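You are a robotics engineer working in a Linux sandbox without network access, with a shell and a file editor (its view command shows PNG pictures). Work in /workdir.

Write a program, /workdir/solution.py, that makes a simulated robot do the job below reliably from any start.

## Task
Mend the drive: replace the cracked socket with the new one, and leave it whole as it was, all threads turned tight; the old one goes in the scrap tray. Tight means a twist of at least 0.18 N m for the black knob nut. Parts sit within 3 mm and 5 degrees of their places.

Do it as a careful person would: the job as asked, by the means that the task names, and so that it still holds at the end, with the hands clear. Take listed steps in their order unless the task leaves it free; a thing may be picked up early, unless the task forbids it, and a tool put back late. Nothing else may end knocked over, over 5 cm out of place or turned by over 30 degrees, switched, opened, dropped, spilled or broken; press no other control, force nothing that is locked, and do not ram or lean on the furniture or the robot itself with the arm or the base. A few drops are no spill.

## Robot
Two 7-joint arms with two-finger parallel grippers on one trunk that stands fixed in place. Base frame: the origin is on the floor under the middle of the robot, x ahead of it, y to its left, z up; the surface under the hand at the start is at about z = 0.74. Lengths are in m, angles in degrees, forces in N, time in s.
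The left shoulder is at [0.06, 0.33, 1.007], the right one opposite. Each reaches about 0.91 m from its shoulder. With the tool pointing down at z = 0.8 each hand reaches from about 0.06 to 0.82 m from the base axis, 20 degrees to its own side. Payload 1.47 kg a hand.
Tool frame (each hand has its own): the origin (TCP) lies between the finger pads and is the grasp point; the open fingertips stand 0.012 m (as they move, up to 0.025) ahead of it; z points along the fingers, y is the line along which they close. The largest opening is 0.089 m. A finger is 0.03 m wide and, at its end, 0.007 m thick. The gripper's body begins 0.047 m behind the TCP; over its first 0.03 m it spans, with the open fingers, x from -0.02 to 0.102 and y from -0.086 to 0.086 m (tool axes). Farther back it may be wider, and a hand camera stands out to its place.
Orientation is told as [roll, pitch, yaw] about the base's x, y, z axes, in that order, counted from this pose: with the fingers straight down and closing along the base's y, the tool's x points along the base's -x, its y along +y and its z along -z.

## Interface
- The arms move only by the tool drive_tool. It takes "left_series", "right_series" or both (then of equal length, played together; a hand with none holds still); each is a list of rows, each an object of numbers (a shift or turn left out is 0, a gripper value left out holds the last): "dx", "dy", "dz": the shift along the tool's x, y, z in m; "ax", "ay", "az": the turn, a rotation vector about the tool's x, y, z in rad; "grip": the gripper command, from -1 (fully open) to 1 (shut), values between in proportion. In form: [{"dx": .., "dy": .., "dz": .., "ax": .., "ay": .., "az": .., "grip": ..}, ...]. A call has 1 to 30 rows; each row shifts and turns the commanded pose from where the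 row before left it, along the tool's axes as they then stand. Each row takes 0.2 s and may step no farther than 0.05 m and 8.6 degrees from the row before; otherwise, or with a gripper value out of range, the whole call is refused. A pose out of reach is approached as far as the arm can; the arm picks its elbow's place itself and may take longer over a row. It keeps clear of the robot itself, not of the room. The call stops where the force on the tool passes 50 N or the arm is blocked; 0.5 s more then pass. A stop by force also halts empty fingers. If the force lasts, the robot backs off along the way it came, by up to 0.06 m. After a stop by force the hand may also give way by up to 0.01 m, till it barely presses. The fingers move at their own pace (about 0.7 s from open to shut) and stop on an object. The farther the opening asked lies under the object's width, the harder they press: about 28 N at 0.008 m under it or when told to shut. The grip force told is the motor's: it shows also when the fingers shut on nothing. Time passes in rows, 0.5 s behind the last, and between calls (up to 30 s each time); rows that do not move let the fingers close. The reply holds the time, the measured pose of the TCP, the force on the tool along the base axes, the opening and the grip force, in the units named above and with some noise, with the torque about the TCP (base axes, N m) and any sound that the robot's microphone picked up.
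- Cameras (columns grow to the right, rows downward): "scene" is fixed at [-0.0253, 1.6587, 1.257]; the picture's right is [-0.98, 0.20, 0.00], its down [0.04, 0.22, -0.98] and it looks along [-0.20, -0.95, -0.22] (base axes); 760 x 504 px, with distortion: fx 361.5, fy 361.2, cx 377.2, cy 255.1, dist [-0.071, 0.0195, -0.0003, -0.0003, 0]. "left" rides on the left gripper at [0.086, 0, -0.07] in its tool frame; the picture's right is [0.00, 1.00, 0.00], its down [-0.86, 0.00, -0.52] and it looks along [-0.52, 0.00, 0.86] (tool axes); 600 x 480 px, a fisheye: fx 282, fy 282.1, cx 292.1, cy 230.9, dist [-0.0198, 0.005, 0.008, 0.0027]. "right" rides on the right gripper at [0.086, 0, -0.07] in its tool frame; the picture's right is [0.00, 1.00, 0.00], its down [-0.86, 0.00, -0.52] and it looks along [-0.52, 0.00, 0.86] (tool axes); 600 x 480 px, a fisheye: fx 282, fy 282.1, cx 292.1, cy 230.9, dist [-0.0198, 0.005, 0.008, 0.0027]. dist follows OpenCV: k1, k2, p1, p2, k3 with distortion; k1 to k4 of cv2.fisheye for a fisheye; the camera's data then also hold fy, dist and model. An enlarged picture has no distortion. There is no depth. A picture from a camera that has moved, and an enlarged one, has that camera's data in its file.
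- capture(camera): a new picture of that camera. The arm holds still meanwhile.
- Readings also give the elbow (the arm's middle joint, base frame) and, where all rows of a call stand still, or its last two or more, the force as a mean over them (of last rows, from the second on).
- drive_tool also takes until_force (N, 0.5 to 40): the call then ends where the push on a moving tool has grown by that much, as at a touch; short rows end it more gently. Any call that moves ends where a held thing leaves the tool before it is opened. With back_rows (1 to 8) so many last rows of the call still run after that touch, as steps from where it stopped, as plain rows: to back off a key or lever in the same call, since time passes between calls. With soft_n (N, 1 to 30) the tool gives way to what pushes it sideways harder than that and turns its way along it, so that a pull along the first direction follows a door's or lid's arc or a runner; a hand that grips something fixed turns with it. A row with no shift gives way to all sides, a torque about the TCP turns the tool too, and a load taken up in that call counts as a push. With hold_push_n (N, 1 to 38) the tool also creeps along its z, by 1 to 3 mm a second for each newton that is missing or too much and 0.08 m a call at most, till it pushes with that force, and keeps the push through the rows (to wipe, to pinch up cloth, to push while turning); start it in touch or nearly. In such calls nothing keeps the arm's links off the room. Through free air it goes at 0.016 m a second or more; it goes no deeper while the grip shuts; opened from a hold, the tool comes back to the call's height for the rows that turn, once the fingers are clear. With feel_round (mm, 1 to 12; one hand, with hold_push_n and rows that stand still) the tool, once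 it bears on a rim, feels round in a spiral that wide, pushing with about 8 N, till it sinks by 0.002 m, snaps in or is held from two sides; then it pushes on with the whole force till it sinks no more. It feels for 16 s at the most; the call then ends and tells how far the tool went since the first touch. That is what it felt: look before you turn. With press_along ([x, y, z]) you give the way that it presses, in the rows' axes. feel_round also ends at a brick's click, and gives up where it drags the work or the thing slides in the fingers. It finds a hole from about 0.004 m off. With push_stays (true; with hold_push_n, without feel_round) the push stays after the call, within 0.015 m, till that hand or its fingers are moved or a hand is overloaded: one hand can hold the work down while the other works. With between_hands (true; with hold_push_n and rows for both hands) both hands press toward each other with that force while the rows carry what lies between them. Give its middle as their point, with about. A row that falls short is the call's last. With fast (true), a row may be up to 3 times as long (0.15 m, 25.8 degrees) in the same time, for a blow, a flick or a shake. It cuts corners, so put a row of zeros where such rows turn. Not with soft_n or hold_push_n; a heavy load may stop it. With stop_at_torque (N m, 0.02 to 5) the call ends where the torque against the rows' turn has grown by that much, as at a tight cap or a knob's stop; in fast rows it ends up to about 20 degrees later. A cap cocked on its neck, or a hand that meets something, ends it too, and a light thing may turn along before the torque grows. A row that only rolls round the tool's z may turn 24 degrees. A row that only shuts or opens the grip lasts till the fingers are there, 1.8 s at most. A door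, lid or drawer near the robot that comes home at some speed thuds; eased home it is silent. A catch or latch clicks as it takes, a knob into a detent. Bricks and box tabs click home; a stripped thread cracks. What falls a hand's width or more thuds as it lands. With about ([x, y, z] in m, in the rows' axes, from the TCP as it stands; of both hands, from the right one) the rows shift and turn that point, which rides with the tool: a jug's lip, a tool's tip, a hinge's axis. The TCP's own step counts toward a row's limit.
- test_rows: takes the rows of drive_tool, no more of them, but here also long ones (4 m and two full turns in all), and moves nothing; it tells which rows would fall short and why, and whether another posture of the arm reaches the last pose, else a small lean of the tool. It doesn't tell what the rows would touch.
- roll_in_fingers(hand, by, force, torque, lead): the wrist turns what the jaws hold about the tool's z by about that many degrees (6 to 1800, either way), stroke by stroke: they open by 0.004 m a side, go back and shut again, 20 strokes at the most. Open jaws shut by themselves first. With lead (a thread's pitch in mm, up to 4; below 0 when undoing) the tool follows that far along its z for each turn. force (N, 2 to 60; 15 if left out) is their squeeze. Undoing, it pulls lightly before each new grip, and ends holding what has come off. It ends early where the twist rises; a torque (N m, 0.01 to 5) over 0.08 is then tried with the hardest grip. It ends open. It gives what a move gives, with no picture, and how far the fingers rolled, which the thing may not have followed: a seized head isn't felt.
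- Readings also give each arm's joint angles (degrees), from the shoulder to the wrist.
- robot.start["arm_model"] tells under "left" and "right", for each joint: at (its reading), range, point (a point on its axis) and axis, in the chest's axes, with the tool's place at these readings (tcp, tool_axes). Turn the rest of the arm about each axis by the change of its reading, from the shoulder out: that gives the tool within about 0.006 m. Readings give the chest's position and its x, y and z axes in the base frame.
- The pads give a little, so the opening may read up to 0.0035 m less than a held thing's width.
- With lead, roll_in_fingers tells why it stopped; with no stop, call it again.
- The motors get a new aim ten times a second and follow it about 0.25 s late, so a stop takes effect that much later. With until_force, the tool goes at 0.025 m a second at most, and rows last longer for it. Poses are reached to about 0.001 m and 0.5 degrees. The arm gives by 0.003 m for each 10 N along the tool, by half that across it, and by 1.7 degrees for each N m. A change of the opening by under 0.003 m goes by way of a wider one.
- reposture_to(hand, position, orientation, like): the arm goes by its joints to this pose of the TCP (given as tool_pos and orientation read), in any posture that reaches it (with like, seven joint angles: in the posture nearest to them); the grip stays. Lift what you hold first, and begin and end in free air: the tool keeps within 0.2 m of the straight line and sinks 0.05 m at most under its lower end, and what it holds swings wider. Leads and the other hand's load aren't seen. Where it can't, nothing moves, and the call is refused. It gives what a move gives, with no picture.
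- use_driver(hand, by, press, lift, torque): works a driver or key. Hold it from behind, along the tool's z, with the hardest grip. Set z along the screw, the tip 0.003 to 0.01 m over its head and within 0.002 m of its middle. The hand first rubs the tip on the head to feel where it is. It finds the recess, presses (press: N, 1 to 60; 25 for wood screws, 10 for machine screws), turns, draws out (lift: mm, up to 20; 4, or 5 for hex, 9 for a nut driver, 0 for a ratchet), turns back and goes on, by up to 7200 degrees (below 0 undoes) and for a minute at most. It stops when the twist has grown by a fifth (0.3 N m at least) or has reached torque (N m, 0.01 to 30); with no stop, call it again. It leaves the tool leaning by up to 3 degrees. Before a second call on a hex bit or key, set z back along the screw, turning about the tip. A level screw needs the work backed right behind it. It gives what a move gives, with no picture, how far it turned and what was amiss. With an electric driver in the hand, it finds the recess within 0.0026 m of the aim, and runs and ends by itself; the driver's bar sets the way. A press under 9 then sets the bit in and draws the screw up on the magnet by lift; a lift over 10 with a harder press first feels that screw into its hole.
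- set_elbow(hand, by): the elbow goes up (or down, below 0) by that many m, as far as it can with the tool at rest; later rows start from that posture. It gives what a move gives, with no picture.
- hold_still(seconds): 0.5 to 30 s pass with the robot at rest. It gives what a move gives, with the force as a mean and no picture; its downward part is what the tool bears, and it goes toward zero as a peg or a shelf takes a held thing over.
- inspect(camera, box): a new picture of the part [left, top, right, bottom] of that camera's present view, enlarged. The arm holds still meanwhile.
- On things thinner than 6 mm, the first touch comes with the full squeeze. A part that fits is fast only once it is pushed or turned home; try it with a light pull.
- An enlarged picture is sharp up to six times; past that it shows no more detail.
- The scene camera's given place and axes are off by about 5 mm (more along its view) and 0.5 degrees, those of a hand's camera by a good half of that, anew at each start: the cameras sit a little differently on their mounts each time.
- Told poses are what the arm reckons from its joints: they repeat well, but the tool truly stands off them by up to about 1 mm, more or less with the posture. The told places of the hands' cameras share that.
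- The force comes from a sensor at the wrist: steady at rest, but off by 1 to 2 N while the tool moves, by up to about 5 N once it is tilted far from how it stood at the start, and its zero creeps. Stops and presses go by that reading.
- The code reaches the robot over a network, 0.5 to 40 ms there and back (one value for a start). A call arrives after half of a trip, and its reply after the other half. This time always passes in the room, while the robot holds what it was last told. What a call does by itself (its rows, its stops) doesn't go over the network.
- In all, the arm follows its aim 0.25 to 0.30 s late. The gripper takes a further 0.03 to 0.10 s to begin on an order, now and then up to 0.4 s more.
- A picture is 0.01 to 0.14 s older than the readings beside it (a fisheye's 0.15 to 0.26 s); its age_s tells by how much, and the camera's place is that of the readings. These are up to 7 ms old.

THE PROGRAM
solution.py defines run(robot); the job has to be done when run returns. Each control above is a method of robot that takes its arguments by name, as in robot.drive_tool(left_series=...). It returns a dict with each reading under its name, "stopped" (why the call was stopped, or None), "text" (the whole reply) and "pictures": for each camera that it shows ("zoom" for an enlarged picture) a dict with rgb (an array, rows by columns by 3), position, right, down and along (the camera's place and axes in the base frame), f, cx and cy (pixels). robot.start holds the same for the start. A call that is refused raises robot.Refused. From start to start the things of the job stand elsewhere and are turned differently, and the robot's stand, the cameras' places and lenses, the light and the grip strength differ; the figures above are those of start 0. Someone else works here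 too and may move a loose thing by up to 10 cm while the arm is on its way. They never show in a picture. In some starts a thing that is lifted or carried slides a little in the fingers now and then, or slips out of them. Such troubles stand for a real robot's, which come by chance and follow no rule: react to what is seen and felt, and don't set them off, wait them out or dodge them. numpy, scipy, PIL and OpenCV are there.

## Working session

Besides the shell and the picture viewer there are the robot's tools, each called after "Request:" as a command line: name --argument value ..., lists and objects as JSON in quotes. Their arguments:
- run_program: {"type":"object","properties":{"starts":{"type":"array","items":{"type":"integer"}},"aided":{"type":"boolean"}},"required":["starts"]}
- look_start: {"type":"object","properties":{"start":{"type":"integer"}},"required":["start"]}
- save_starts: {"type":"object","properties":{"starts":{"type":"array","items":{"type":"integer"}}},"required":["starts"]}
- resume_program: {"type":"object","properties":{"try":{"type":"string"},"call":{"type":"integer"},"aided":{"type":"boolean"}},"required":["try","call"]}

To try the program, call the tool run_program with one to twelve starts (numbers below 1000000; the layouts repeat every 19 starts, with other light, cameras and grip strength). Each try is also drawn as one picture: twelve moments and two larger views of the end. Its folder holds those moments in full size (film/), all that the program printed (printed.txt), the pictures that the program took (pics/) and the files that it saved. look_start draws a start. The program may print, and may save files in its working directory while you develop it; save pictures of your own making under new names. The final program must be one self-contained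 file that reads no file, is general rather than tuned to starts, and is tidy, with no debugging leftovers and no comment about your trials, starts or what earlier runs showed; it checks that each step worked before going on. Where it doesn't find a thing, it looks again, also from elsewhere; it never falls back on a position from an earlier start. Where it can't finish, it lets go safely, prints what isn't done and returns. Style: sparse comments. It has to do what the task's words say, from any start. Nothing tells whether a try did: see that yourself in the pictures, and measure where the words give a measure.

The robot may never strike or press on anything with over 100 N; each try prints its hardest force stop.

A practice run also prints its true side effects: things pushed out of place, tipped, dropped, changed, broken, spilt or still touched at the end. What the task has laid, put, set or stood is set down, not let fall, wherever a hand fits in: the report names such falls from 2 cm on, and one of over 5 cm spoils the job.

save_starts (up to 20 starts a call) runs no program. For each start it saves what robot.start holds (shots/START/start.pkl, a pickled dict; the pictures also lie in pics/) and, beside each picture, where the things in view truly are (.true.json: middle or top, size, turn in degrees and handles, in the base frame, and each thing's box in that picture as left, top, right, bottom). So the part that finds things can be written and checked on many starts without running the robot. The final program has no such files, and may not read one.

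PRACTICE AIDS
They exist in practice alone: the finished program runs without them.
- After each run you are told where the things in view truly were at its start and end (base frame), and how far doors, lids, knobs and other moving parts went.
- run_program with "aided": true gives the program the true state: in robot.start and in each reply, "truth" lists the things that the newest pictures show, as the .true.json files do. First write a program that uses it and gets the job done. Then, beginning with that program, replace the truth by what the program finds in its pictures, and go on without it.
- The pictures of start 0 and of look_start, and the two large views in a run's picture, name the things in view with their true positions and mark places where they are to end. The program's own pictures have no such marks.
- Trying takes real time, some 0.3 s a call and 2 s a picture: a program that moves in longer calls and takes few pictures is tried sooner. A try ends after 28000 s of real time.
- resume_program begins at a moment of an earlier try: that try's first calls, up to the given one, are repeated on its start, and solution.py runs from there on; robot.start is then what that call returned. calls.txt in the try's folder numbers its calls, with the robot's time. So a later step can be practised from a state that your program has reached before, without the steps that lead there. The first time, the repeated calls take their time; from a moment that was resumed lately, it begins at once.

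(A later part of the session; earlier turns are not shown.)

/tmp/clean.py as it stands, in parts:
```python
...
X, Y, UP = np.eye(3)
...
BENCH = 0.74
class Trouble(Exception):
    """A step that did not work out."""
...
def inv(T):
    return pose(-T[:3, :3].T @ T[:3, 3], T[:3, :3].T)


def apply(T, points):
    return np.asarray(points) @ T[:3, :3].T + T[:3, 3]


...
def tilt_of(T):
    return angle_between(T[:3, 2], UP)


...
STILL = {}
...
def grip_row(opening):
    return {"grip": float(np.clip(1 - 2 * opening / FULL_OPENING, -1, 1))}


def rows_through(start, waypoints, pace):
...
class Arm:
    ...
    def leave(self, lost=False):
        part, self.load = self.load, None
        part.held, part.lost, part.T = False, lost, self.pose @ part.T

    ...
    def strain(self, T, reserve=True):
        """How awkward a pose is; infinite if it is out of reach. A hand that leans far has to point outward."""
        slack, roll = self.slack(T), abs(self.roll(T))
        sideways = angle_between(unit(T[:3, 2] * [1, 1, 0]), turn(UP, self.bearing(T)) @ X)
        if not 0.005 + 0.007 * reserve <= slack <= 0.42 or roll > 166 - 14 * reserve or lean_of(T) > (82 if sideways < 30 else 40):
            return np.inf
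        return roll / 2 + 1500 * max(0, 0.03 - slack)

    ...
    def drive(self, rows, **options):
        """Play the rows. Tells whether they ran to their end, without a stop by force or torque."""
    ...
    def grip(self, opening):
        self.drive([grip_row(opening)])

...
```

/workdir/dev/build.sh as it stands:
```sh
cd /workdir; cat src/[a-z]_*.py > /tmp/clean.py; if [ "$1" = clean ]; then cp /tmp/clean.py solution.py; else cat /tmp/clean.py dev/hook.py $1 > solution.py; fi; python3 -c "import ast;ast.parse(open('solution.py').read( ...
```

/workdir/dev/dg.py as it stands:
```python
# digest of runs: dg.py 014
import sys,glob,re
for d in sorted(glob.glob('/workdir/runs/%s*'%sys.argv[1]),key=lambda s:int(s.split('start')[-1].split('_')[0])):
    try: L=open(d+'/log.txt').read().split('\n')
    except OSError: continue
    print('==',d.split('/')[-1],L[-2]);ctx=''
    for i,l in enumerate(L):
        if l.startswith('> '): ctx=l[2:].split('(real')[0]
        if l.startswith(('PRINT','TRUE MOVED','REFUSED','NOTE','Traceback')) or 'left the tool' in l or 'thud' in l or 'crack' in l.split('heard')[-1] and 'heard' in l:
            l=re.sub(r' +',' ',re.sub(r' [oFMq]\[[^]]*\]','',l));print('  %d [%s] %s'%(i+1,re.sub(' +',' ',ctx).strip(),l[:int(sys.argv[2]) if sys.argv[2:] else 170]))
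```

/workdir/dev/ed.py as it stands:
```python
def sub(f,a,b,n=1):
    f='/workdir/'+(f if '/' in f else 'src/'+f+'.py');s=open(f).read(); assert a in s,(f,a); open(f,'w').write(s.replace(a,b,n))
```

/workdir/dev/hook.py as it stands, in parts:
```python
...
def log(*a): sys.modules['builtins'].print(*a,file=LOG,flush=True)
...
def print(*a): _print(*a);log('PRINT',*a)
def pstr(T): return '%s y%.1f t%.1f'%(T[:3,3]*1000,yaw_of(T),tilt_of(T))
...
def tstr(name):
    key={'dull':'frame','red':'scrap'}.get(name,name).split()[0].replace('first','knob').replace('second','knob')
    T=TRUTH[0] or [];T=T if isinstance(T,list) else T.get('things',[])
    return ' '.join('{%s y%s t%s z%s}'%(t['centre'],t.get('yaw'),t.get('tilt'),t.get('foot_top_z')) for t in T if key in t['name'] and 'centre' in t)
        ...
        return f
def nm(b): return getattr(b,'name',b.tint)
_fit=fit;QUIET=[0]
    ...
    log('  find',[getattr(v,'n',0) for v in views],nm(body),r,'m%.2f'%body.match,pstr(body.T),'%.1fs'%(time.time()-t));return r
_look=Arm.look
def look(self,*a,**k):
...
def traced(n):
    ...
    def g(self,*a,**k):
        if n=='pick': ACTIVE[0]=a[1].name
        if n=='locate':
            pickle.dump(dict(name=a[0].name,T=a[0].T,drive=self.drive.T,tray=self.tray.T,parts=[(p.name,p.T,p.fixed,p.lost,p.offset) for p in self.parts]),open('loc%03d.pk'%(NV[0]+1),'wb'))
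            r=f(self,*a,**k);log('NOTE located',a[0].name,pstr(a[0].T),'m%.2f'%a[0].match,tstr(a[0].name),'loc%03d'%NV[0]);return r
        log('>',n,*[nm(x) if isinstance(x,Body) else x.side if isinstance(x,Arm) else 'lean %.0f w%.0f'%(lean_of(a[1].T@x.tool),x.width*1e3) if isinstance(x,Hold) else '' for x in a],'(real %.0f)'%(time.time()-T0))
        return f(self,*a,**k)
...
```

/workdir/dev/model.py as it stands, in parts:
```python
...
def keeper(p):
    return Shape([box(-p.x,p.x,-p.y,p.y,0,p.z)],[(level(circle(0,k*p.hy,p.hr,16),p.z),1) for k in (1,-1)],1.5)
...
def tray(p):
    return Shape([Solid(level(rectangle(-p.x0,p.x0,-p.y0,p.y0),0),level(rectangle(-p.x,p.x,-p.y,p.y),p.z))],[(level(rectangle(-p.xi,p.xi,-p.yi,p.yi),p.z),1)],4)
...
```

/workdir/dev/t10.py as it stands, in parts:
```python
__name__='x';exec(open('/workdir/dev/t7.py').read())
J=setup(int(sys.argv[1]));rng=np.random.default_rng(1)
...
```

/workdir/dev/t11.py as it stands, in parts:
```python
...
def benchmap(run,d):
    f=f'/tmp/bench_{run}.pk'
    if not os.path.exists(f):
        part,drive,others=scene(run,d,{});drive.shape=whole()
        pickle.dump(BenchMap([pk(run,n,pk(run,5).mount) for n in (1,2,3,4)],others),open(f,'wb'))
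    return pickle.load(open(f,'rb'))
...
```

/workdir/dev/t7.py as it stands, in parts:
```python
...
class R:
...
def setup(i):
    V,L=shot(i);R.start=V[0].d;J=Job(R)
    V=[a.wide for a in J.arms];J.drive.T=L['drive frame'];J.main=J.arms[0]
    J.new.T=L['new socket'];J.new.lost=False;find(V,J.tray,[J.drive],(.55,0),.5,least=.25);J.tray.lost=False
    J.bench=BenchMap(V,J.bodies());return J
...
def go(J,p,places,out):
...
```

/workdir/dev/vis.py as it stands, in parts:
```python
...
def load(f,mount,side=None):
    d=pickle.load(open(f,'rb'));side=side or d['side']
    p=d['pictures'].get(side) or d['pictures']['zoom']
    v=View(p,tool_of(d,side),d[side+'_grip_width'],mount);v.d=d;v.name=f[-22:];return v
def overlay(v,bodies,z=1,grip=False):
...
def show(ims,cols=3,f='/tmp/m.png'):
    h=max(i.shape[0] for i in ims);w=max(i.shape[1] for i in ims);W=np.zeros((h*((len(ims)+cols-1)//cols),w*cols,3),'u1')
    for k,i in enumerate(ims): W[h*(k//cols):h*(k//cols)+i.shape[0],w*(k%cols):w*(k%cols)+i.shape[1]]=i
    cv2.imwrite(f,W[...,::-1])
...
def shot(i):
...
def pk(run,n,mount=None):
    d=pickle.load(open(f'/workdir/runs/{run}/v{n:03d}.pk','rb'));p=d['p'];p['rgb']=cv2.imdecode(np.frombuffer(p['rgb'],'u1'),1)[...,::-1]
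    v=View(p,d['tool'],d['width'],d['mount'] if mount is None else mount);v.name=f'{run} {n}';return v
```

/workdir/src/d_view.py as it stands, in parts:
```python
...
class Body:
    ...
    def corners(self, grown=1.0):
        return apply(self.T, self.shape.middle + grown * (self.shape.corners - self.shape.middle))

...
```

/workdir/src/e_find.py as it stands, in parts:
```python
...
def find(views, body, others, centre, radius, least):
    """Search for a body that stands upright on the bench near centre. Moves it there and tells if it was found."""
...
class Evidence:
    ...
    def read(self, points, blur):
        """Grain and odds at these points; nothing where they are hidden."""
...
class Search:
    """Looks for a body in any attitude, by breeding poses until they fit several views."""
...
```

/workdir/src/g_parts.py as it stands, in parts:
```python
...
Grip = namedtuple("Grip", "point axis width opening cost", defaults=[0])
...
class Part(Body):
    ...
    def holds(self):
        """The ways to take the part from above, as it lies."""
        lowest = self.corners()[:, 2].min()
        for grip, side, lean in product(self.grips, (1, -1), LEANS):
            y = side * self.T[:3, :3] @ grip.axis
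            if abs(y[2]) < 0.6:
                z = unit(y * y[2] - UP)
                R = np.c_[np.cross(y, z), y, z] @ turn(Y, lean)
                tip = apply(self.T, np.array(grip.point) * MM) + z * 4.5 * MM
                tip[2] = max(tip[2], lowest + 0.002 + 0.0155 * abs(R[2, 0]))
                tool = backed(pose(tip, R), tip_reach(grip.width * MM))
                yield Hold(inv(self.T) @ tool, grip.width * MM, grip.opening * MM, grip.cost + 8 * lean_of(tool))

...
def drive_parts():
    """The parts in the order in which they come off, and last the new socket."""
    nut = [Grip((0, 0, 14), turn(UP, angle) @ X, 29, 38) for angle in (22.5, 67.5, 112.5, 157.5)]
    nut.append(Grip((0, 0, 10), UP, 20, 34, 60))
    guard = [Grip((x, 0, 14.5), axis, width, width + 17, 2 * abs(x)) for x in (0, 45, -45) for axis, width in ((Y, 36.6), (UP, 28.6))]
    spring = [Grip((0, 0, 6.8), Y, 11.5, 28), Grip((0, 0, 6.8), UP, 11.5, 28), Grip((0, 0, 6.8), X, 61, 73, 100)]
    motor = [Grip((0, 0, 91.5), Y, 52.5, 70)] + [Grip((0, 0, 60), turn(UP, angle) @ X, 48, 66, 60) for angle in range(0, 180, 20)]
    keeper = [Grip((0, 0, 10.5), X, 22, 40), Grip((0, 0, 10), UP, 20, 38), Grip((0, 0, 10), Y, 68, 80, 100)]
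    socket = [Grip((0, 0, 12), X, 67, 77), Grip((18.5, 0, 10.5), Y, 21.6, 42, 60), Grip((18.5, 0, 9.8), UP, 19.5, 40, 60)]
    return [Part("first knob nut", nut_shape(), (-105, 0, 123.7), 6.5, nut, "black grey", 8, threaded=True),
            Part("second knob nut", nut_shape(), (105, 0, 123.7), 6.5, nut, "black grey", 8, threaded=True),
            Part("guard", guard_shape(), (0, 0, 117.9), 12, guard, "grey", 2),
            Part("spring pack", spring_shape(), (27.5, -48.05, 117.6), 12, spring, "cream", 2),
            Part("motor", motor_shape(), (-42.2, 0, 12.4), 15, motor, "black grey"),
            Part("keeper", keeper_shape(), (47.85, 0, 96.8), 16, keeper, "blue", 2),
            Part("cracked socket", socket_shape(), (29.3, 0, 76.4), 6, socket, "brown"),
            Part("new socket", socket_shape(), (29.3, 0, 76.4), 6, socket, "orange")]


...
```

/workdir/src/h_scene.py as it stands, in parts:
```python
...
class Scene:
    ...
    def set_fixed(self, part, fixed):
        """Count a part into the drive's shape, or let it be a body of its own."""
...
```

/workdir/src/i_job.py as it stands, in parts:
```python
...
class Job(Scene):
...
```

```bash
cd /workdir && python3 - <<'E'
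s=open('dev/t7.py').read()
s=s.replace("find(V,J.tray,[J.drive],(.55,0),.5,least=.25)","find(V,J.tray,[J.drive],np.array([.55,0,0]),.5,.25)")
open('dev/t7.py','w').write(s)
E
cat > dev/t14.py <<'E'
__name__='x';exec(open('/workdir/dev/t7.py').read());exec(open('/workdir/dev/t11.py').read().split('def scene',1)[1].join(['def scene','']))
for s in sys.argv[1:]:
    run='017_start'+s
    for f in sorted(glob.glob(f'/workdir/runs/{run}/drop*.pk')):
        d=pickle.load(open(f,'rb'));g=f"/tmp/found{s}_{d['first']}.pk"
        if not os.path.exists(g): continue
        V,L=shot(int(s)%19);R.start=V[0].d;J=Job(R);J.bench=benchmap(run,d);J.drive.T=d['drive'];J.tray.T=d['tray'];J.tray.lost=False
        for p,(n,T,fixed,lost,off) in zip(J.parts,d['parts']): p.T,p.fixed,p.lost,p.offset=T,fixed,lost,off
        part=[p for p in J.parts if p.name==d['name']][0];J.set_fixed(part,False);part.T=pickle.load(open(g,'rb'))[0];part.lost=False
        out=[];t=time.time();t0=tilt_of(part.T);D=apply(inv(J.drive.T)@part.T,part.shape.middle)*1e3
        try: go(J,part,J.tray_places if part is J.old else J.seat_places,out)
        except Trouble as e: out.append(str(e))
        if len(out)>1 or 'FAIL' in out[0] or 1: print(s,d['first'],D.round(),'t%.0f'%t0,*out,'%.0fs'%(time.time()-t),sep=' | ',flush=True)
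E
export OMP_NUM_THREADS=1; (timeout 570 python3 dev/t14.py 20 22 24 26 28 49 > /tmp/a.txt 2>&1 & timeout 570 python3 dev/t14.py 21 23 25 27 29 31 > /tmp/b.txt 2>&1; wait); cat /tmp/a.txt /tmp/b.txt | sed -E 's/ +/ /g; s/ r-?[0-9]+>-?[0-9]+//g' | awk -F'|' 'NF>6 || /FAIL|rror|room/ {print; next} {n++} END{print n, "direct"}'
```

```text
20 | 26 | [ -73. -116. 18.] | t90 | gua:l w29 l13>64 t26 z0 | gua:l w37 l0>0 | 1s
20 | 44 | [ 35. -125. 41.] | t82 | mot:l w48 l21>78 t23 z0 | mot:l w52 l0>0 | 2s
20 | 53 | [-56. 146. 13.] | t90 | kee:l w68 l19>71 | kee:l w22 l0>0 | 1s
20 | 71 | [ 29. 165. 12.] | t89 | new:l w67 l19>70 | new:l w67 l0>0 | 1s
22 | 8 | [-205. 14. 17.] | t88 | fir:l w29 l28>78 t10 z6 | fir:l w29 l0>0 | 1s
22 | 53 | [80. -5. 87.] | t34 | keeper FAIL | 0s
24 | 8 | [-64. 102. 11.] | t178 | fir:l w29 l13>75 t90 z2 | fir:l w29 l13>77 | fir:l w29 l0>0 | 2s
24 | 44 | [-91. 105. 49.] | t95 | mot:l w48 l27>76 | mot:l w52 l0>0 | 1s
24 | 53 | [82. 1. 87.] | t21 | kee:l w68 l5>16 | kee:l w22 l0>0 | 0s
26 | 8 | [-105. -137. 12.] | t180 | fir:l w29 l19>71 t90 z2 | fir:l w29 l19>71 | fir:l w29 l0>0 | 2s
28 | 8 | [-84. 152. 18.] | t90 | fir:l w29 l27>71 | fir:l w29 l0>0 | 1s
28 | 35 | [-27. -62. 20.] | t1 | spr:l w61 l30>30 | spr:l w12 l0>0 | 0s
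28 | 44 | [-38. -85. 29.] | t92 | mot:l w48 l10>78 t14 z0 | mot:l w52 l0>0 | 1s
28 | 53 | [88. 84. 12.] | t90 | kee:l w68 l19>71 | kee:l w22 l0>0 | 1s
49 | 8 | [-117. -22. 24.] | t179 | fir:l w29 l19>71 t90 z2 | fir:l w29 l19>71 | fir:l w29 l0>0 | 2s
21 | 26 | [ -3. -15. 141.] | t42 | guard FAIL | 0s
23 | 26 | [-26. 78. 23.] | t61 | gua:l w29 l32>64 t26 z0 | gua:l w37 l0>0 | 0s
23 | 44 | [-41. 95. 42.] | t97 | mot:l w48 l19>78 | mot:l w52 l0>0 | 1s
23 | 53 | [-69. -61. 24.] | t91 | kee:l w20 l9>64 t26 z11 | kee:l w22 l0>0 | 1s
23 | 71 | [ -2. -26. 88.] | t3 | new:l w22 l3>0 | new:l w67 l0>0 | 0s
25 | 8 | [-103. -50. 29.] | t90 | fir:r w29 l19>13 t90 z0 | fir:l w29 l19>71 | fir:l w29 l0>0 | 2s
25 | 44 | [ 95. -269. 35.] | t90 | mot:l w48 l13>77 | mot:l w52 l0>0 | 2s
25 | 53 | [ 19. -92. 19.] | t98 | kee:r w68 l31>68 | kee:l w22 l0>0 | 0s
25 | 71 | [-53. -32. 26.] | t89 | new:l w20 l30>64 t26 z5 | new:l w67 l0>0 | 1s
27 | 28 | [-25. 91. 19.] | t90 | gua:l w29 l9>64 t26 z1 | gua:l w37 l0>0 | 1s
27 | 46 | [-165. 207. 38.] | t88 | mot:l w48 l9>78 t1 z0 | mot:l w52 l0>0 | 1s
27 | 55 | [84. -8. 85.] | t21 | kee:l w68 l2>21 | kee:l w22 l0>0 | 0s
29 | 8 | [-279. -146. 11.] | t179 | fir:l w29 l19>71 t90 z2 | fir:l w29 l19>71 | fir:l w29 l0>0 | 2s
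29 | 17 | [-102. -28. 23.] | t0 | sec:r w29 l30>30 | sec:l w29 l0>0 | 2s
29 | 44 | [-34. -53. 36.] | t95 | mot:l w48 l10>78 t23 z0 | mot:l w52 l0>0 | 2s
29 | 71 | [101. -67. 25.] | t9 | new socket FAIL | 0s
37 direct
```

```bash
cd /workdir && python3 - <<'E'
exec(open('/workdir/dev/ed.py').read())
sub('g_parts','''    keeper = [Grip((0, 0, 10.5), X, 22, 40), Grip((0, 0, 10), UP, 20, 38), Grip((0, 0, 10), Y, 68, 80, 100)]
    socket = [Grip((0, 0, 12), X, 67, 77), Grip((18.5, 0, 10.5), Y, 21.6, 42, 60), Grip((18.5, 0, 9.8), UP, 19.5, 40, 60)]
''','''    keeper = [Grip((0, y, 10.3), axis, width, width + 18, 8 * abs(y)) for y in (0, 24, -24) for axis, width in ((X, 22), (UP, 20))]
    keeper.append(Grip((0, 0, 10), Y, 68, 80, 100))
    socket = [Grip((0, 0, 12), X, 67, 77), Grip((18.5, 0, 10.5), Y, 21.6, 42, 60), Grip((18.5, 0, 9.8), UP, 19.5, 40, 60),
              Grip((-25.5, 0, 12), Y, 16, 30, 250)]
''')
sub('g_parts','abs(y[2]) < 0.6','abs(y[2]) < 0.72')
sub('f_arm','(82 if sideways < 30 else 40)','(82 if sideways < 30 else 46)')
E
python3 dev/t14.py 22 21 29 | sed -E 's/ +/ /g; s/ r-?[0-9]+>-?[0-9]+//g' | grep -E "^22 \| 53|^21 \| 26|^29 \| 71"
cat > dev/x_drop.py <<'E'
_convey=Job.convey;DROPS={};RNG=[]
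def convey(self,arm,target):
    if not RNG: RNG.append(np.random.default_rng(int(abs(self.arms[0].wide.rgb.sum()))%100000))
    rng=RNG[0];part=arm.load;n=DROPS.get(part.name,0)
    if n or rng.random()>PDROP.get(part.name.split()[0],.25): return _convey(self,arm,target)
    DROPS[part.name]=1
    def move(*w,pace):
        rows=rows_through(arm.pose,w,pace);k=int(rng.integers(len(rows)//3,len(rows)))
        rows=rows[:k+2];rows[k].update(grip_row(arm.hold.width+.009));arm.load=None
        arm.drive(rows+[STILL]*2);arm.grip(0);arm.load=part;arm.leave(lost=True)
        log('NOTE forced drop',part.name,'row',k,'from z%.0f'%(1e3*(part.corners()[:,2].min()-BENCH)),'D',(1e3*apply(inv(self.drive.T),part.T[:3,3])).round())
        raise Trouble('it slipped out of the fingers')
    arm.move=move
    try: _convey(self,arm,target)
    finally: del arm.move
Job.convey=convey
PDROP={'motor':.1}
E
python3 - <<'E'
s=open('/workdir/dev/hook.py').read()
s=s.replace("def nm(b): return getattr(b,'name',b.tint)","def nm(b): return b.name").replace("key={'dull':'frame','red':'scrap'}","key={'drive':'frame'}")
s=s.replace("log('NOTE located',a[0].name,","log('NOTE located',r,a[0].name,")
s=s.replace("_look=Arm.look",'''_settle=Search.settle;_sinit=Search.__init__
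def sinit(self,*a):
    t=time.process_time();_sinit(self,*a);log('  search',[v.n for v in self.views],*['s%.2f %s;'%(s,pstr(T)) for s,T in self.ranked[:2]],'%.0fs'%(time.process_time()-t))
def ssettle(self):
    QUIET[0]+=1;r=_settle(self);QUIET[0]-=1;log('  settle',r,'m%.2f'%self.body.match,pstr(self.body.T));return r
Search.settle=ssettle;Search.__init__=sinit
_look=Arm.look''')
open('/workdir/dev/hook.py','w').write(s)
E
bash dev/build.sh dev/x_drop.py
```

```text
22 | 53 | [80. -5. 87.] | t34 | keeper FAIL | 1s
21 | 26 | [ -3. -15. 141.] | t42 | gua:l w37 l42>5 | 0s
29 | 71 | [101. -67. 25.] | t9 | new:l w16 l4>8 | 0s
1769 solution.py
```

Request:
run_program --starts '[120,121,122,123,124,126]' --aided true

```text
start 120: the program ran to its end; ended at 1323 s after 705 calls; force stops 0; side effects: none; picture: runs/019_start120/film.png
truly, at the start (base frame, m): drive frame middle [0.672, 0.097, 0.805], turned -87.0 degrees; new socket middle [0.518, 0.235, 0.752], turned 47.0 degrees; keeper block middle [0.681, 0.05, 0.846], turned -87.0 degrees; drive motor middle [0.662, 0.125, 0.816], turned -87.0 degrees; pulley guard middle [0.678, 0.098, 0.872], turned -87.0 degrees; tension spring pack middle [0.632, 0.068, 0.864], turned -87.0 degrees; black knob nut middle [0.673, 0.203, 0.873], turned -87.0 degrees; black knob nut middle [0.684, -0.007, 0.873], turned -87.0 degrees; cracked socket middle [0.68, 0.068, 0.828], turned -87.0 degrees; scrap tray top [0.78, -0.17, 0.744], turned -129.0 degrees
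truly, at the end (base frame, m): drive frame middle [0.671, 0.097, 0.805], turned -87.0 degrees; new socket middle [0.679, 0.069, 0.828], turned -87.0 degrees; keeper block middle [0.813, -0.072, 0.75], turned -147.0 degrees; drive motor middle [0.492, -0.125, 0.804], turned -87.0 degrees; pulley guard middle [0.671, 0.385, 0.754], turned 3.0 degrees; tension spring pack middle [0.537, 0.084, 0.747], turned -57.0 degrees; black knob nut middle [0.656, 0.295, 0.75], turned 33.0 degrees; black knob nut middle [0.553, -0.021, 0.75], turned -140.0 degrees; cracked socket middle [0.775, -0.174, 0.756], turned -103.0 degrees; scrap tray top [0.78, -0.171, 0.744], turned -129.0 degrees
new socket: the fingers met something on the way to it
new socket: it has slid in the fingers
keeper: it slipped out of the fingers
keeper: no hand can get at it
keeper: no hand can get at it
keeper: no hand can get at it
keeper: no hand can get at it
keeper: no hand can get at it
keeper: no hand can get at it
keeper: no hand can get at it
keeper: no hand can get at it
keeper: no hand can get at it
keeper: no hand can get at it
keeper: no hand can get at it
keeper: no hand can get at it
keeper: no hand can get at it
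Stopped: the keeper could not be moved. Not done: fit the keeper; fit the motor; fit the spring pack; fit the guard; fit the second knob nut; fit the first knob nut.

start 121: the program ran to its end; ended at 1288 s after 725 calls; force stops 0; side effects: none; picture: runs/019_start121/film.png
truly, at the start (base frame, m): drive frame middle [0.574, 0.179, 0.805], turned -152.0 degrees; new socket middle [0.449, -0.222, 0.752], turned -54.0 degrees; keeper block middle [0.535, 0.15, 0.846], turned -152.0 degrees; drive motor middle [0.595, 0.2, 0.816], turned -152.0 degrees; pulley guard middle [0.577, 0.173, 0.872], turned -152.0 degrees; tension spring pack middle [0.53, 0.202, 0.864], turned -152.0 degrees; black knob nut middle [0.669, 0.223, 0.873], turned -152.0 degrees; black knob nut middle [0.484, 0.123, 0.873], turned -152.0 degrees; cracked socket middle [0.551, 0.159, 0.828], turned -152.0 degrees; scrap tray top [0.665, -0.208, 0.744], turned -79.0 degrees; scrap tray middle [0.665, -0.208, 0.752], turned -82.0 degrees
truly, at the end (base frame, m): drive frame middle [0.573, 0.179, 0.805], turned -152.0 degrees; new socket middle [0.55, 0.16, 0.828], turned -150.0 degrees; keeper block middle [0.534, 0.151, 0.846], turned -152.0 degrees; drive motor middle [0.595, 0.201, 0.816], turned -154.0 degrees; pulley guard middle [0.577, 0.173, 0.872], turned -152.0 degrees; tension spring pack middle [0.531, 0.202, 0.864], turned -154.0 degrees; black knob nut middle [0.669, 0.223, 0.873], turned 119.0 degrees; black knob nut middle [0.483, 0.124, 0.873], turned -123.0 degrees; cracked socket middle [0.665, -0.208, 0.755], turned 98.0 degrees; scrap tray top [0.665, -0.208, 0.744], turned -79.0 degrees
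first knob nut: it slipped out of the fingers
second knob nut: it slipped out of the fingers
cracked socket: it slipped out of the fingers
keeper: it slipped out of the fingers
spring pack: it slipped out of the fingers
first knob nut: the left hand fell short of its aim
The drive is mended.

start 122: the program ran to its end; ended at 831 s after 499 calls; force stops 0; side effects: none; picture: runs/019_start122/film.png
truly, at the start (base frame, m): drive frame middle [0.615, 0.238, 0.805], turned -41.0 degrees; new socket middle [0.566, -0.06, 0.752], turned 179.0 degrees; keeper block middle [0.655, 0.211, 0.846], turned -41.0 degrees; drive motor middle [0.588, 0.25, 0.816], turned -41.0 degrees; pulley guard middle [0.619, 0.242, 0.872], turned -41.0 degrees; tension spring pack middle [0.608, 0.188, 0.864], turned -41.0 degrees; black knob nut middle [0.54, 0.311, 0.873], turned -41.0 degrees; black knob nut middle [0.698, 0.174, 0.873], turned -41.0 degrees; cracked socket middle [0.641, 0.223, 0.828], turned -41.0 degrees; scrap tray top [0.693, -0.025, 0.744], turned -100.0 degrees; scrap tray middle [0.693, -0.025, 0.752], turned -103.0 degrees
truly, at the end (base frame, m): drive frame middle [0.615, 0.237, 0.805], turned -41.0 degrees; new socket middle [0.641, 0.223, 0.828], turned -42.0 degrees; keeper block middle [0.656, 0.211, 0.846], turned -41.0 degrees; drive motor middle [0.588, 0.25, 0.816], turned -41.0 degrees; pulley guard middle [0.62, 0.242, 0.872], turned -41.0 degrees; tension spring pack middle [0.608, 0.189, 0.864], turned 137.0 degrees; black knob nut middle [0.535, 0.431, 0.75], turned -99.0 degrees; black knob nut middle [0.476, 0.011, 0.75], turned -12.0 degrees; cracked socket middle [0.694, -0.026, 0.756], turned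 -118.0 degrees; scrap tray top [0.693, -0.025, 0.744], turned -100.0 degrees; scrap tray middle [0.693, -0.025, 0.752], turned -103.0 degrees
spring pack: the spring pack is not where it was
spring pack: it slipped out of the fingers
second knob nut: it slipped out of the fingers
second knob nut: something is in the way where it is to be put down
second knob nut: the left hand fell short of its aim
second knob nut: the left hand fell short of its aim
second knob nut: the left hand fell short of its aim
second knob nut: the left hand fell short of its aim
second knob nut: the left hand fell short of its aim
second knob nut: the left hand fell short of its aim
second knob nut: the left hand fell short of its aim
second knob nut: the left hand fell short of its aim
second knob nut: the left hand fell short of its aim
second knob nut: the left hand fell short of its aim
second knob nut: the left hand fell short of its aim
Stopped: the second knob nut could not be moved. Not done: fit the second knob nut; fit the first knob nut.
Clearing the hands: the left hand fell short of its aim
Clearing the hands: the left hand fell short of its aim
Clearing the hands: the left hand fell short of its aim
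Clearing the hands: the left hand fell short of its aim

start 123: the program ran to its end; ended at 1276 s after 731 calls; force stops 0; side effects: none; picture: runs/019_start123/film.png
truly, at the start (base frame, m): drive frame middle [0.599, 0.245, 0.805], turned -112.0 degrees; new socket middle [0.522, -0.177, 0.752], turned 171.0 degrees; keeper block middle [0.586, 0.198, 0.846], turned -112.0 degrees; drive motor middle [0.602, 0.274, 0.816], turned -112.0 degrees; pulley guard middle [0.605, 0.242, 0.872], turned -112.0 degrees; tension spring pack middle [0.55, 0.235, 0.864], turned -112.0 degrees; black knob nut middle [0.644, 0.34, 0.873], turned -112.0 degrees; black knob nut middle [0.565, 0.145, 0.873], turned -112.0 degrees; cracked socket middle [0.593, 0.215, 0.828], turned -112.0 degrees; scrap tray top [0.515, 0.001, 0.744], turned 180.0 degrees; scrap tray middle [0.515, 0.001, 0.752], turned 177.0 degrees
truly, at the end (base frame, m): drive frame middle [0.598, 0.245, 0.805], turned -112.0 degrees; new socket middle [0.593, 0.215, 0.828], turned -112.0 degrees; keeper block middle [0.586, 0.198, 0.846], turned 67.0 degrees; drive motor middle [0.602, 0.275, 0.816], turned -113.0 degrees; pulley guard middle [0.476, 0.311, 0.754], turned -112.0 degrees; tension spring pack middle [0.533, 0.347, 0.747], turned -91.0 degrees; black knob nut middle [0.743, 0.513, 0.75], turned 159.0 degrees; black knob nut middle [0.686, 0.101, 0.75], turned 130.0 degrees; cracked socket middle [0.518, 0.001, 0.756], turned -138.0 degrees; scrap tray top [0.515, 0.001, 0.744], turned 180.0 degrees; brass thumb nut middle [0.525, -0.625, 0.748], turned -90.0 degrees
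keeper: it slipped out of the fingers
new socket: it slipped out of the fingers
keeper: it slipped out of the fingers
keeper: the fingers met something on the way to it
spring pack: it does not sit right
spring pack: it slipped out of the fingers
spring pack: no hand can get at it
spring pack: no hand can get at it
spring pack: no hand can get at it
spring pack: no hand can get at it
spring pack: no hand can get at it
spring pack: no hand can get at it
spring pack: no hand can get at it
spring pack: no hand can get at it
spring pack: no hand can get at it
spring pack: no hand can get at it
spring pack: no hand can get at it
spring pack: no hand can get at it
Stopped: the spring pack could not be moved. Not done: fit the spring pack; fit the guard; fit the second knob nut; fit the first knob nut.

start 124: the program ran to its end; ended at 1350 s after 772 calls; force stops 0; side effects: none; picture: runs/019_start124/film.png
truly, at the start (base frame, m): drive frame middle [0.568, 0.191, 0.805], turned -85.0 degrees; new socket middle [0.448, 0.143, 0.752], turned -48.0 degrees; keeper block middle [0.579, 0.144, 0.846], turned -85.0 degrees; drive motor middle [0.557, 0.219, 0.816], turned -85.0 degrees; pulley guard middle [0.575, 0.192, 0.872], turned -85.0 degrees; tension spring pack middle [0.53, 0.16, 0.864], turned -85.0 degrees; black knob nut middle [0.566, 0.296, 0.873], turned -85.0 degrees; black knob nut middle [0.584, 0.087, 0.873], turned -85.0 degrees; cracked socket middle [0.578, 0.162, 0.828], turned -85.0 degrees; scrap tray top [0.561, -0.026, 0.744], turned -176.0 degrees; scrap tray middle [0.561, -0.026, 0.752], turned -179.0 degrees
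truly, at the end (base frame, m): drive frame middle [0.568, 0.191, 0.805], turned -85.0 degrees; new socket middle [0.577, 0.163, 0.828], turned -85.0 degrees; keeper block middle [0.579, 0.143, 0.846], turned -85.0 degrees; drive motor middle [0.557, 0.219, 0.816], turned -85.0 degrees; pulley guard middle [0.575, 0.191, 0.872], turned -85.0 degrees; tension spring pack middle [0.529, 0.16, 0.864], turned -84.0 degrees; black knob nut middle [0.521, 0.386, 0.75], turned 35.0 degrees; black knob nut middle [0.516, -0.015, 0.754], turned 38.0 degrees; cracked socket middle [0.561, -0.027, 0.756], turned -135.0 degrees; scrap tray top [0.561, -0.025, 0.744], turned -177.0 degrees; brass thumb nut middle [0.525, -0.625, 0.748], turned -90.0 degrees
keeper: it slipped out of the fingers
spring pack: it slipped out of the fingers
guard: it slipped out of the fingers
second knob nut: it slipped out of the fingers
second knob nut: no hand can get at it
second knob nut: no hand can get at it
second knob nut: no hand can get at it
second knob nut: no hand can get at it
second knob nut: no hand can get at it
second knob nut: no hand can get at it
second knob nut: no hand can get at it
second knob nut: no hand can get at it
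second knob nut: no hand can get at it
second knob nut: no hand can get at it
second knob nut: no hand can get at it
second knob nut: no hand can get at it
second knob nut: no hand can get at it
Stopped: the second knob nut could not be moved. Not done: fit the second knob nut; fit the first knob nut.

start 126: the program ran to its end; ended at 750 s after 445 calls; force stops 0; side effects: none; picture: runs/019_start126/film.png
truly, at the start (base frame, m): drive frame middle [0.55, 0.135, 0.805], turned -122.0 degrees; new socket middle [0.557, -0.112, 0.752], turned 37.0 degrees; keeper block middle [0.531, 0.091, 0.846], turned -122.0 degrees; drive motor middle [0.558, 0.164, 0.816], turned -122.0 degrees; pulley guard middle [0.556, 0.132, 0.872], turned -122.0 degrees; tension spring pack middle [0.501, 0.133, 0.864], turned -122.0 degrees; black knob nut middle [0.611, 0.221, 0.873], turned -122.0 degrees; black knob nut middle [0.501, 0.042, 0.873], turned -122.0 degrees; cracked socket middle [0.54, 0.106, 0.828], turned -122.0 degrees; scrap tray top [0.716, -0.355, 0.744], turned -126.0 degrees
truly, at the end (base frame, m): drive frame middle [0.549, 0.136, 0.805], turned -122.0 degrees; new socket middle [0.539, 0.107, 0.828], turned -122.0 degrees; keeper block middle [0.53, 0.091, 0.846], turned -121.0 degrees; drive motor middle [0.558, 0.164, 0.816], turned -121.0 degrees; pulley guard middle [0.497, 0.247, 0.754], turned -119.0 degrees; tension spring pack middle [0.499, 0.46, 0.747], turned 85.0 degrees; black knob nut middle [0.656, 0.311, 0.75], turned 150.0 degrees; black knob nut middle [0.46, -0.049, 0.75], turned -2.0 degrees; cracked socket middle [0.716, -0.354, 0.756], turned -99.0 degrees; scrap tray top [0.716, -0.355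, 0.744], turned -126.0 degrees
guard: it slipped out of the fingers
cracked socket: the scrap tray is not where it was
spring pack: it slipped out of the fingers
spring pack: something is in the way where it is to be put down
spring pack: the left hand was stopped in row 6 (left hand): the arm was blocked; the commanded pose is now the measured one
spring pack: the left hand was stopped in row 4 (left hand): the arm was blocked; the commanded pose is now the measured one
spring pack: something is in the way where it is to be put down
spring pack: the left hand fell short of its aim
spring pack: the left hand fell short of its aim
spring pack: the left hand fell short of its aim
spring pack: the left hand fell short of its aim
spring pack: the left hand fell short of its aim
spring pack: the left hand fell short of its aim
spring pack: the left hand fell short of its aim
spring pack: the left hand fell short of its aim
spring pack: the left hand fell short of its aim
Stopped: the spring pack could not be moved. Not done: fit the spring pack; fit the guard; fit the second knob nut; fit the first knob nut.
Clearing the hands: the left hand fell short of its aim
Clearing the hands: the left hand fell short of its aim
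Clearing the hands: the left hand fell short of its aim
Clearing the hands: the left hand fell short of its aim
```

```bash
cd /workdir && python3 dev/dg.py 019 190 | grep -v "no hand can\|fell short\|thud" | sed -E 's/ +/ /g; s/\[ /[/g; s/ z\[[^]]*\]//g; s/([0-9]+\.[0-9])[0-9]+ /\1 /g' | awk '!(/NOTE located/ && /recover/ && seen[$6 $7]++>1)' | cut -c1-190
```

```text
== 019_start120 END real 2031
 406 [pick left new socket lean 0 w67] PRINT new socket: the fingers met something on the way to it
 427 [recover] NOTE located True new socket [466.5 176.3 741.64] y46.0 t0.9 m0.8 {[0.467, 0.176, 0.752] y46.0 t0} loc050
 450 [install left new socket] PRINT new socket: it has slid in the fingers
 516 [install left keeper] NOTE forced drop keeper row 10 from z139 D [49. 0. 139.]
 517 [install left keeper] PRINT keeper: it slipped out of the fingers
 542 [recover] NOTE located True keeper [813.8 -71.3 741.49] y-146.7 t4.0 m0.8 {[0.813, -0.072, 0.75] y-147.0 t180} loc073
 564 [recover] NOTE located True keeper [813.0 -71.6 741.14] y-146.7 t1.1 m0.9 {[0.813, -0.072, 0.75] y-147.0 t180} loc079
 586 [recover] NOTE located True keeper [813.8 -71.4 741.28] y-146.5 t3.0 m0.8 {[0.813, -0.072, 0.75] y-147.0 t180} loc085
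 630 [recover] NOTE located True keeper [813.5 -71.4 741.12] y-146.8 t2.4 m0.9 {[0.813, -0.072, 0.75] y-147.0 t180} loc097
 652 [recover] NOTE located True keeper [813.5 -71.4 741.43] y-146.6 t2.6 m0.9 {[0.813, -0.072, 0.75] y-147.0 t180} loc103
 674 [recover] NOTE located True keeper [814.5 -71.4 740.85] y-147.0 t4.8 m0.7 {[0.813, -0.072, 0.75] y-147.0 t180} loc109
 696 [recover] NOTE located True keeper [814.1 -71.5 742.68] y-146.7 t4.8 m0.7 {[0.813, -0.072, 0.75] y-147.0 t180} loc115
 718 [recover] NOTE located True keeper [813.9 -71.3 740.94] y-146.6 t3.5 m0.8 {[0.813, -0.072, 0.75] y-147.0 t180} loc121
 740 [recover] NOTE located True keeper [814.3 -71.4 740.42] y-146.6 t3.5 m0.8 {[0.813, -0.072, 0.75] y-147.0 t180} loc127
 762 [recover] NOTE located True keeper [812.9 -71.9 741.28] y-146.7 t1.1 m0.9 {[0.813, -0.072, 0.75] y-147.0 t180} loc133
 806 [recover] NOTE located True keeper [814.2 -71.3 741.16] y-146.5 t3.9 m0.7 {[0.813, -0.072, 0.75] y-147.0 t180} loc145
 808 [recover] PRINT Stopped: the keeper could not be moved. Not done: fit the keeper; fit the motor; fit the spring pack; fit the guard; fit the second knob nut; fit the first knob nut.
== 019_start121 END real 2167
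 100 [park left] NOTE forced drop first knob nut row 9 from z41 D [-181. -45. 41.]
 101 [park left] PRINT first knob nut: it slipped out of the fingers
 124 [recover] NOTE located True first knob nut [732.6 247.8 760.91] y-60.8 t178.4 m0.6 {[0.733, 0.248, 0.75] y94.0 t180} {[0.484, 0.123, 0.873] y-152.0 t0} loc013
 200 [park left] NOTE forced drop second knob nut row 8 from z80 D [113. 93. 80.]
 201 [park left] PRINT second knob nut: it slipped out of the fingers
 224 [recover] NOTE located True second knob nut [516.9 50.8 741.75] y-23.9 t0.8 m0.8 {[0.733, 0.248, 0.75] y94.0 t180} {[0.517, 0.051, 0.75] y152.0 t0} loc022
 357 [scrap right cracked socket] NOTE forced drop cracked socket row 8 from z31 D [68. 188. 31.]
 358 [scrap right cracked socket] PRINT cracked socket: it slipped out of the fingers
 384 [recover] NOTE located True cracked socket [575.2 0.9 752.76] y106.6 t90.8 m0.8 {[0.564, -0.002, 0.751] y106.0 t90} loc055
 463 [install left keeper] NOTE forced drop keeper row 5 from z131 D [34. 50. 131.]
 464 [install left keeper] PRINT keeper: it slipped out of the fingers
 487 [recover] NOTE located True keeper [598.3 80.7 741.61] y-132.5 t0.5 m0.9 {[0.598, 0.081, 0.75] y-132.0 t0} loc075
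 572 [install left spring pack] NOTE forced drop spring pack row 3 from z75 D [8. -141. 75.]
 573 [install left spring pack] PRINT spring pack: it slipped out of the fingers
 596 [recover] NOTE located True spring pack [470.9 366.9 741.67] y-133.6 t0.9 m0.8 {[0.471, 0.367, 0.747] y-134.0 t90} loc097
 802 [park left] NOTE located True first knob nut [701.0 350.2 745.76] y15.1 t39.1 m0.8 {[0.695, 0.352, 0.752] y-163.0 t39} {[0.484, 0.124, 0.873] y-123.0 t0} loc130
 889 [screw_down first knob nut] PRINT The drive is mended.
== 019_start122 END real 1299
 426 [pick left spring pack lean 0 w12] PRINT spring pack: the spring pack is not where it was
 448 [recover] NOTE located True spring pack [476.4 166.1 741.8 ] y-42.6 t1.1 m0.7 {[0.476, 0.168, 0.747] y-42.0 t0} loc065
 467 [install left spring pack] NOTE forced drop spring pack row 8 from z147 D [27. -48. 146.]
 468 [install left spring pack] PRINT spring pack: it slipped out of the fingers
 569 [install left second knob nut] NOTE forced drop second knob nut row 5 from z165 D [72. 58. 166.]
 570 [install left second knob nut] PRINT second knob nut: it slipped out of the fingers
 593 [recover] NOTE located True second knob nut [810.1 189.4 761.49] y141.2 t177.8 m0.7 {[0.535, 0.431, 0.75] y-99.0 t0} {[0.809, 0.191, 0.75] y-71.0 t180} loc095
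 638 [park left] PRINT second knob nut: something is in the way where it is to be put down
 680 [recover] PRINT Stopped: the second knob nut could not be moved. Not done: fit the second knob nut; fit the first knob nut.
== 019_start123 END real 1967
 278 [park left] NOTE forced drop keeper row 2 from z130 D [44. 61. 130.]
 279 [park left] PRINT keeper: it slipped out of the fingers
 302 [recover] NOTE located True keeper [787.8 256.9 742.61] y-172.6 t2.3 m0.9 {[0.787, 0.257, 0.75] y7.0 t180} loc038
 347 [install left new socket] NOTE forced drop new socket row 9 from z94 D [187. 32. 94.]
 348 [install left new socket] PRINT new socket: it slipped out of the fingers
 371 [recover] NOTE located True new socket [559.7 24.3 768.12] y-151.4 t3.3 m0.8 {[0.56, 0.025, 0.778] y-151.0 t4} loc052
 419 [park left] c336 drive l t576 n13 p[723.6 402.7 813.3] w0.0 stopped in row 9 (left hand): the held thing left the tool 
 420 [park left] PRINT keeper: it slipped out of the fingers
 443 [recover] NOTE located True keeper [774.3 293. 741.36] y-166.5 t0.7 m0.9 {[0.774, 0.294, 0.75] y13.0 t180} loc067
 452 [pick left keeper lean 1 w22] PRINT keeper: the fingers met something on the way to it
 474 [recover] NOTE located True keeper [774.6 293.0 742.16] y-166.5 t1.1 m0.9 {[0.774, 0.294, 0.75] y13.0 t180} loc074
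 576 [push_home left] PRINT spring pack: it does not sit right
 601 [park left] NOTE forced drop spring pack row 4 from z123 D [-78. -67. 137.]
 602 [park left] PRINT spring pack: it slipped out of the fingers
 869 [recover] PRINT Stopped: the spring pack could not be moved. Not done: fit the spring pack; fit the guard; fit the second knob nut; fit the first knob nut.
== 019_start124 END real 2105
 288 [park left] NOTE forced drop keeper row 11 from z121 D [-274. 32. 120.]
 289 [park left] PRINT keeper: it slipped out of the fingers
 312 [recover] NOTE located True keeper [620.2 428.9 740.76] y-67.9 t1.1 m0.9 {[0.62, 0.43, 0.75] y-68.0 t0} loc038
 483 [install left spring pack] NOTE forced drop spring pack row 5 from z147 D [-35. -85. 147.]
 484 [install left spring pack] PRINT spring pack: it slipped out of the fingers
 556 [install left guard] NOTE forced drop guard row 13 from z161 D [-1. 2. 160.]
 557 [install left guard] PRINT guard: it slipped out of the fingers
 578 [recover] NOTE located True guard [573.2 232.9 858.2 ] y-72.2 t0.5 m0.8 {[0.573, 0.233, 0.872] y-72.0 t0} loc091
 631 [install left second knob nut] NOTE forced drop second knob nut row 7 from z68 D [228. -62. 69.]
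 632 [install left second knob nut] PRINT second knob nut: it slipped out of the fingers
 921 [recover] PRINT Stopped: the second knob nut could not be moved. Not done: fit the second knob nut; fit the first knob nut.
== 019_start126 END real 1222
 207 [park left] NOTE forced drop guard row 8 from z38 D [-73. -129. 39.]
 208 [park left] PRINT guard: it slipped out of the fingers
 231 [recover] NOTE located True guard [497.9 246.1 740.02] y-119.4 t0.6 m0.8 {[0.497, 0.247, 0.754] y-119.0 t0} loc023
 338 [scrap right cracked socket] PRINT cracked socket: the scrap tray is not where it was
 489 [install left spring pack] NOTE forced drop spring pack row 9 from z140 D [43. 16. 140.]
 490 [install left spring pack] PRINT spring pack: it slipped out of the fingers
 534 [park left] PRINT spring pack: something is in the way where it is to be put down
 539 [park left] PRINT spring pack: the left hand was stopped in row 6 (left hand): the arm was blocked; the commanded pose is now the measured one
 544 [park left] PRINT spring pack: the left hand was stopped in row 4 (left hand): the arm was blocked; the commanded pose is now the measured one
 552 [park left] PRINT spring pack: something is in the way where it is to be put down
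 587 [recover] PRINT Stopped: the spring pack could not be moved. Not done: fit the spring pack; fit the guard; fit the second knob nut; fit the first knob nut.
```

```bash
cd /workdir && python3 - <<'E'
exec(open('/workdir/dev/vis.py').read())
ims=[]
for r,n in (('019_start120',71),('019_start123',37),('019_start124',37),('019_start121',74),('019_start121',95),('019_start121',96),('019_start122',63),('019_start122',64),('019_start120',68),('019_start124',104),('019_start124',107),('019_start123',105)):
    try: ims.append(cv2.resize(overlay(pk(r,n),[]),(330,330),interpolation=cv2.INTER_AREA))
    except Exception as e: print(e)
show(ims,4)
E
grep "NOTE located" runs/019_start123/log.txt | tail -2 | cut -c1-200;  grep "NOTE located" runs/019_start124/log.txt | tail -1| cut -c1-250; grep "NOTE located True spr" runs/019_start12[246]/log.txt | cut -c1-220
```

```text
NOTE located True spring pack [533.38 346.89 741.99] y-91.2 t0.8 m0.76 {[0.533, 0.347, 0.747] y-91.0 t90 z[0.74, 0.754]} loc161
NOTE located True spring pack [533.43 347.03 741.93] y-91.1 t1.1 m0.76 {[0.533, 0.347, 0.747] y-91.0 t90 z[0.74, 0.754]} loc167
NOTE located True second knob nut [516.28 -15.78 745.69] y43.7 t0.3 m0.77 {[0.521, 0.386, 0.75] y35.0 t0 z[0.74, 0.76]} {[0.516, -0.015, 0.754] y38.0 t0 z[0.744, 0.764]} loc178
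runs/019_start122/log.txt:NOTE located True spring pack [476.43 166.13 741.8 ] y-42.6 t1.1 m0.76 {[0.476, 0.168, 0.747] y-42.0 t0 z[0.74, 0.754]} loc065
runs/019_start122/log.txt:NOTE located True spring pack [519.13 166.68 741.82] y-44.2 t0.7 m0.78 {[0.519, 0.168, 0.747] y137.0 t180 z[0.74, 0.754]} loc074
runs/019_start124/log.txt:NOTE located True spring pack [449.24 232.42 741.07] y-165.0 t0.5 m0.82 {[0.449, 0.233, 0.747] y-165.0 t0 z[0.74, 0.754]} loc076
runs/019_start126/log.txt:NOTE located True spring pack [614.96  64.38 747.69] y-109.6 t88.2 m0.82 {[0.621, 0.063, 0.747] y71.0 t90 z[0.74, 0.754]} loc081
```

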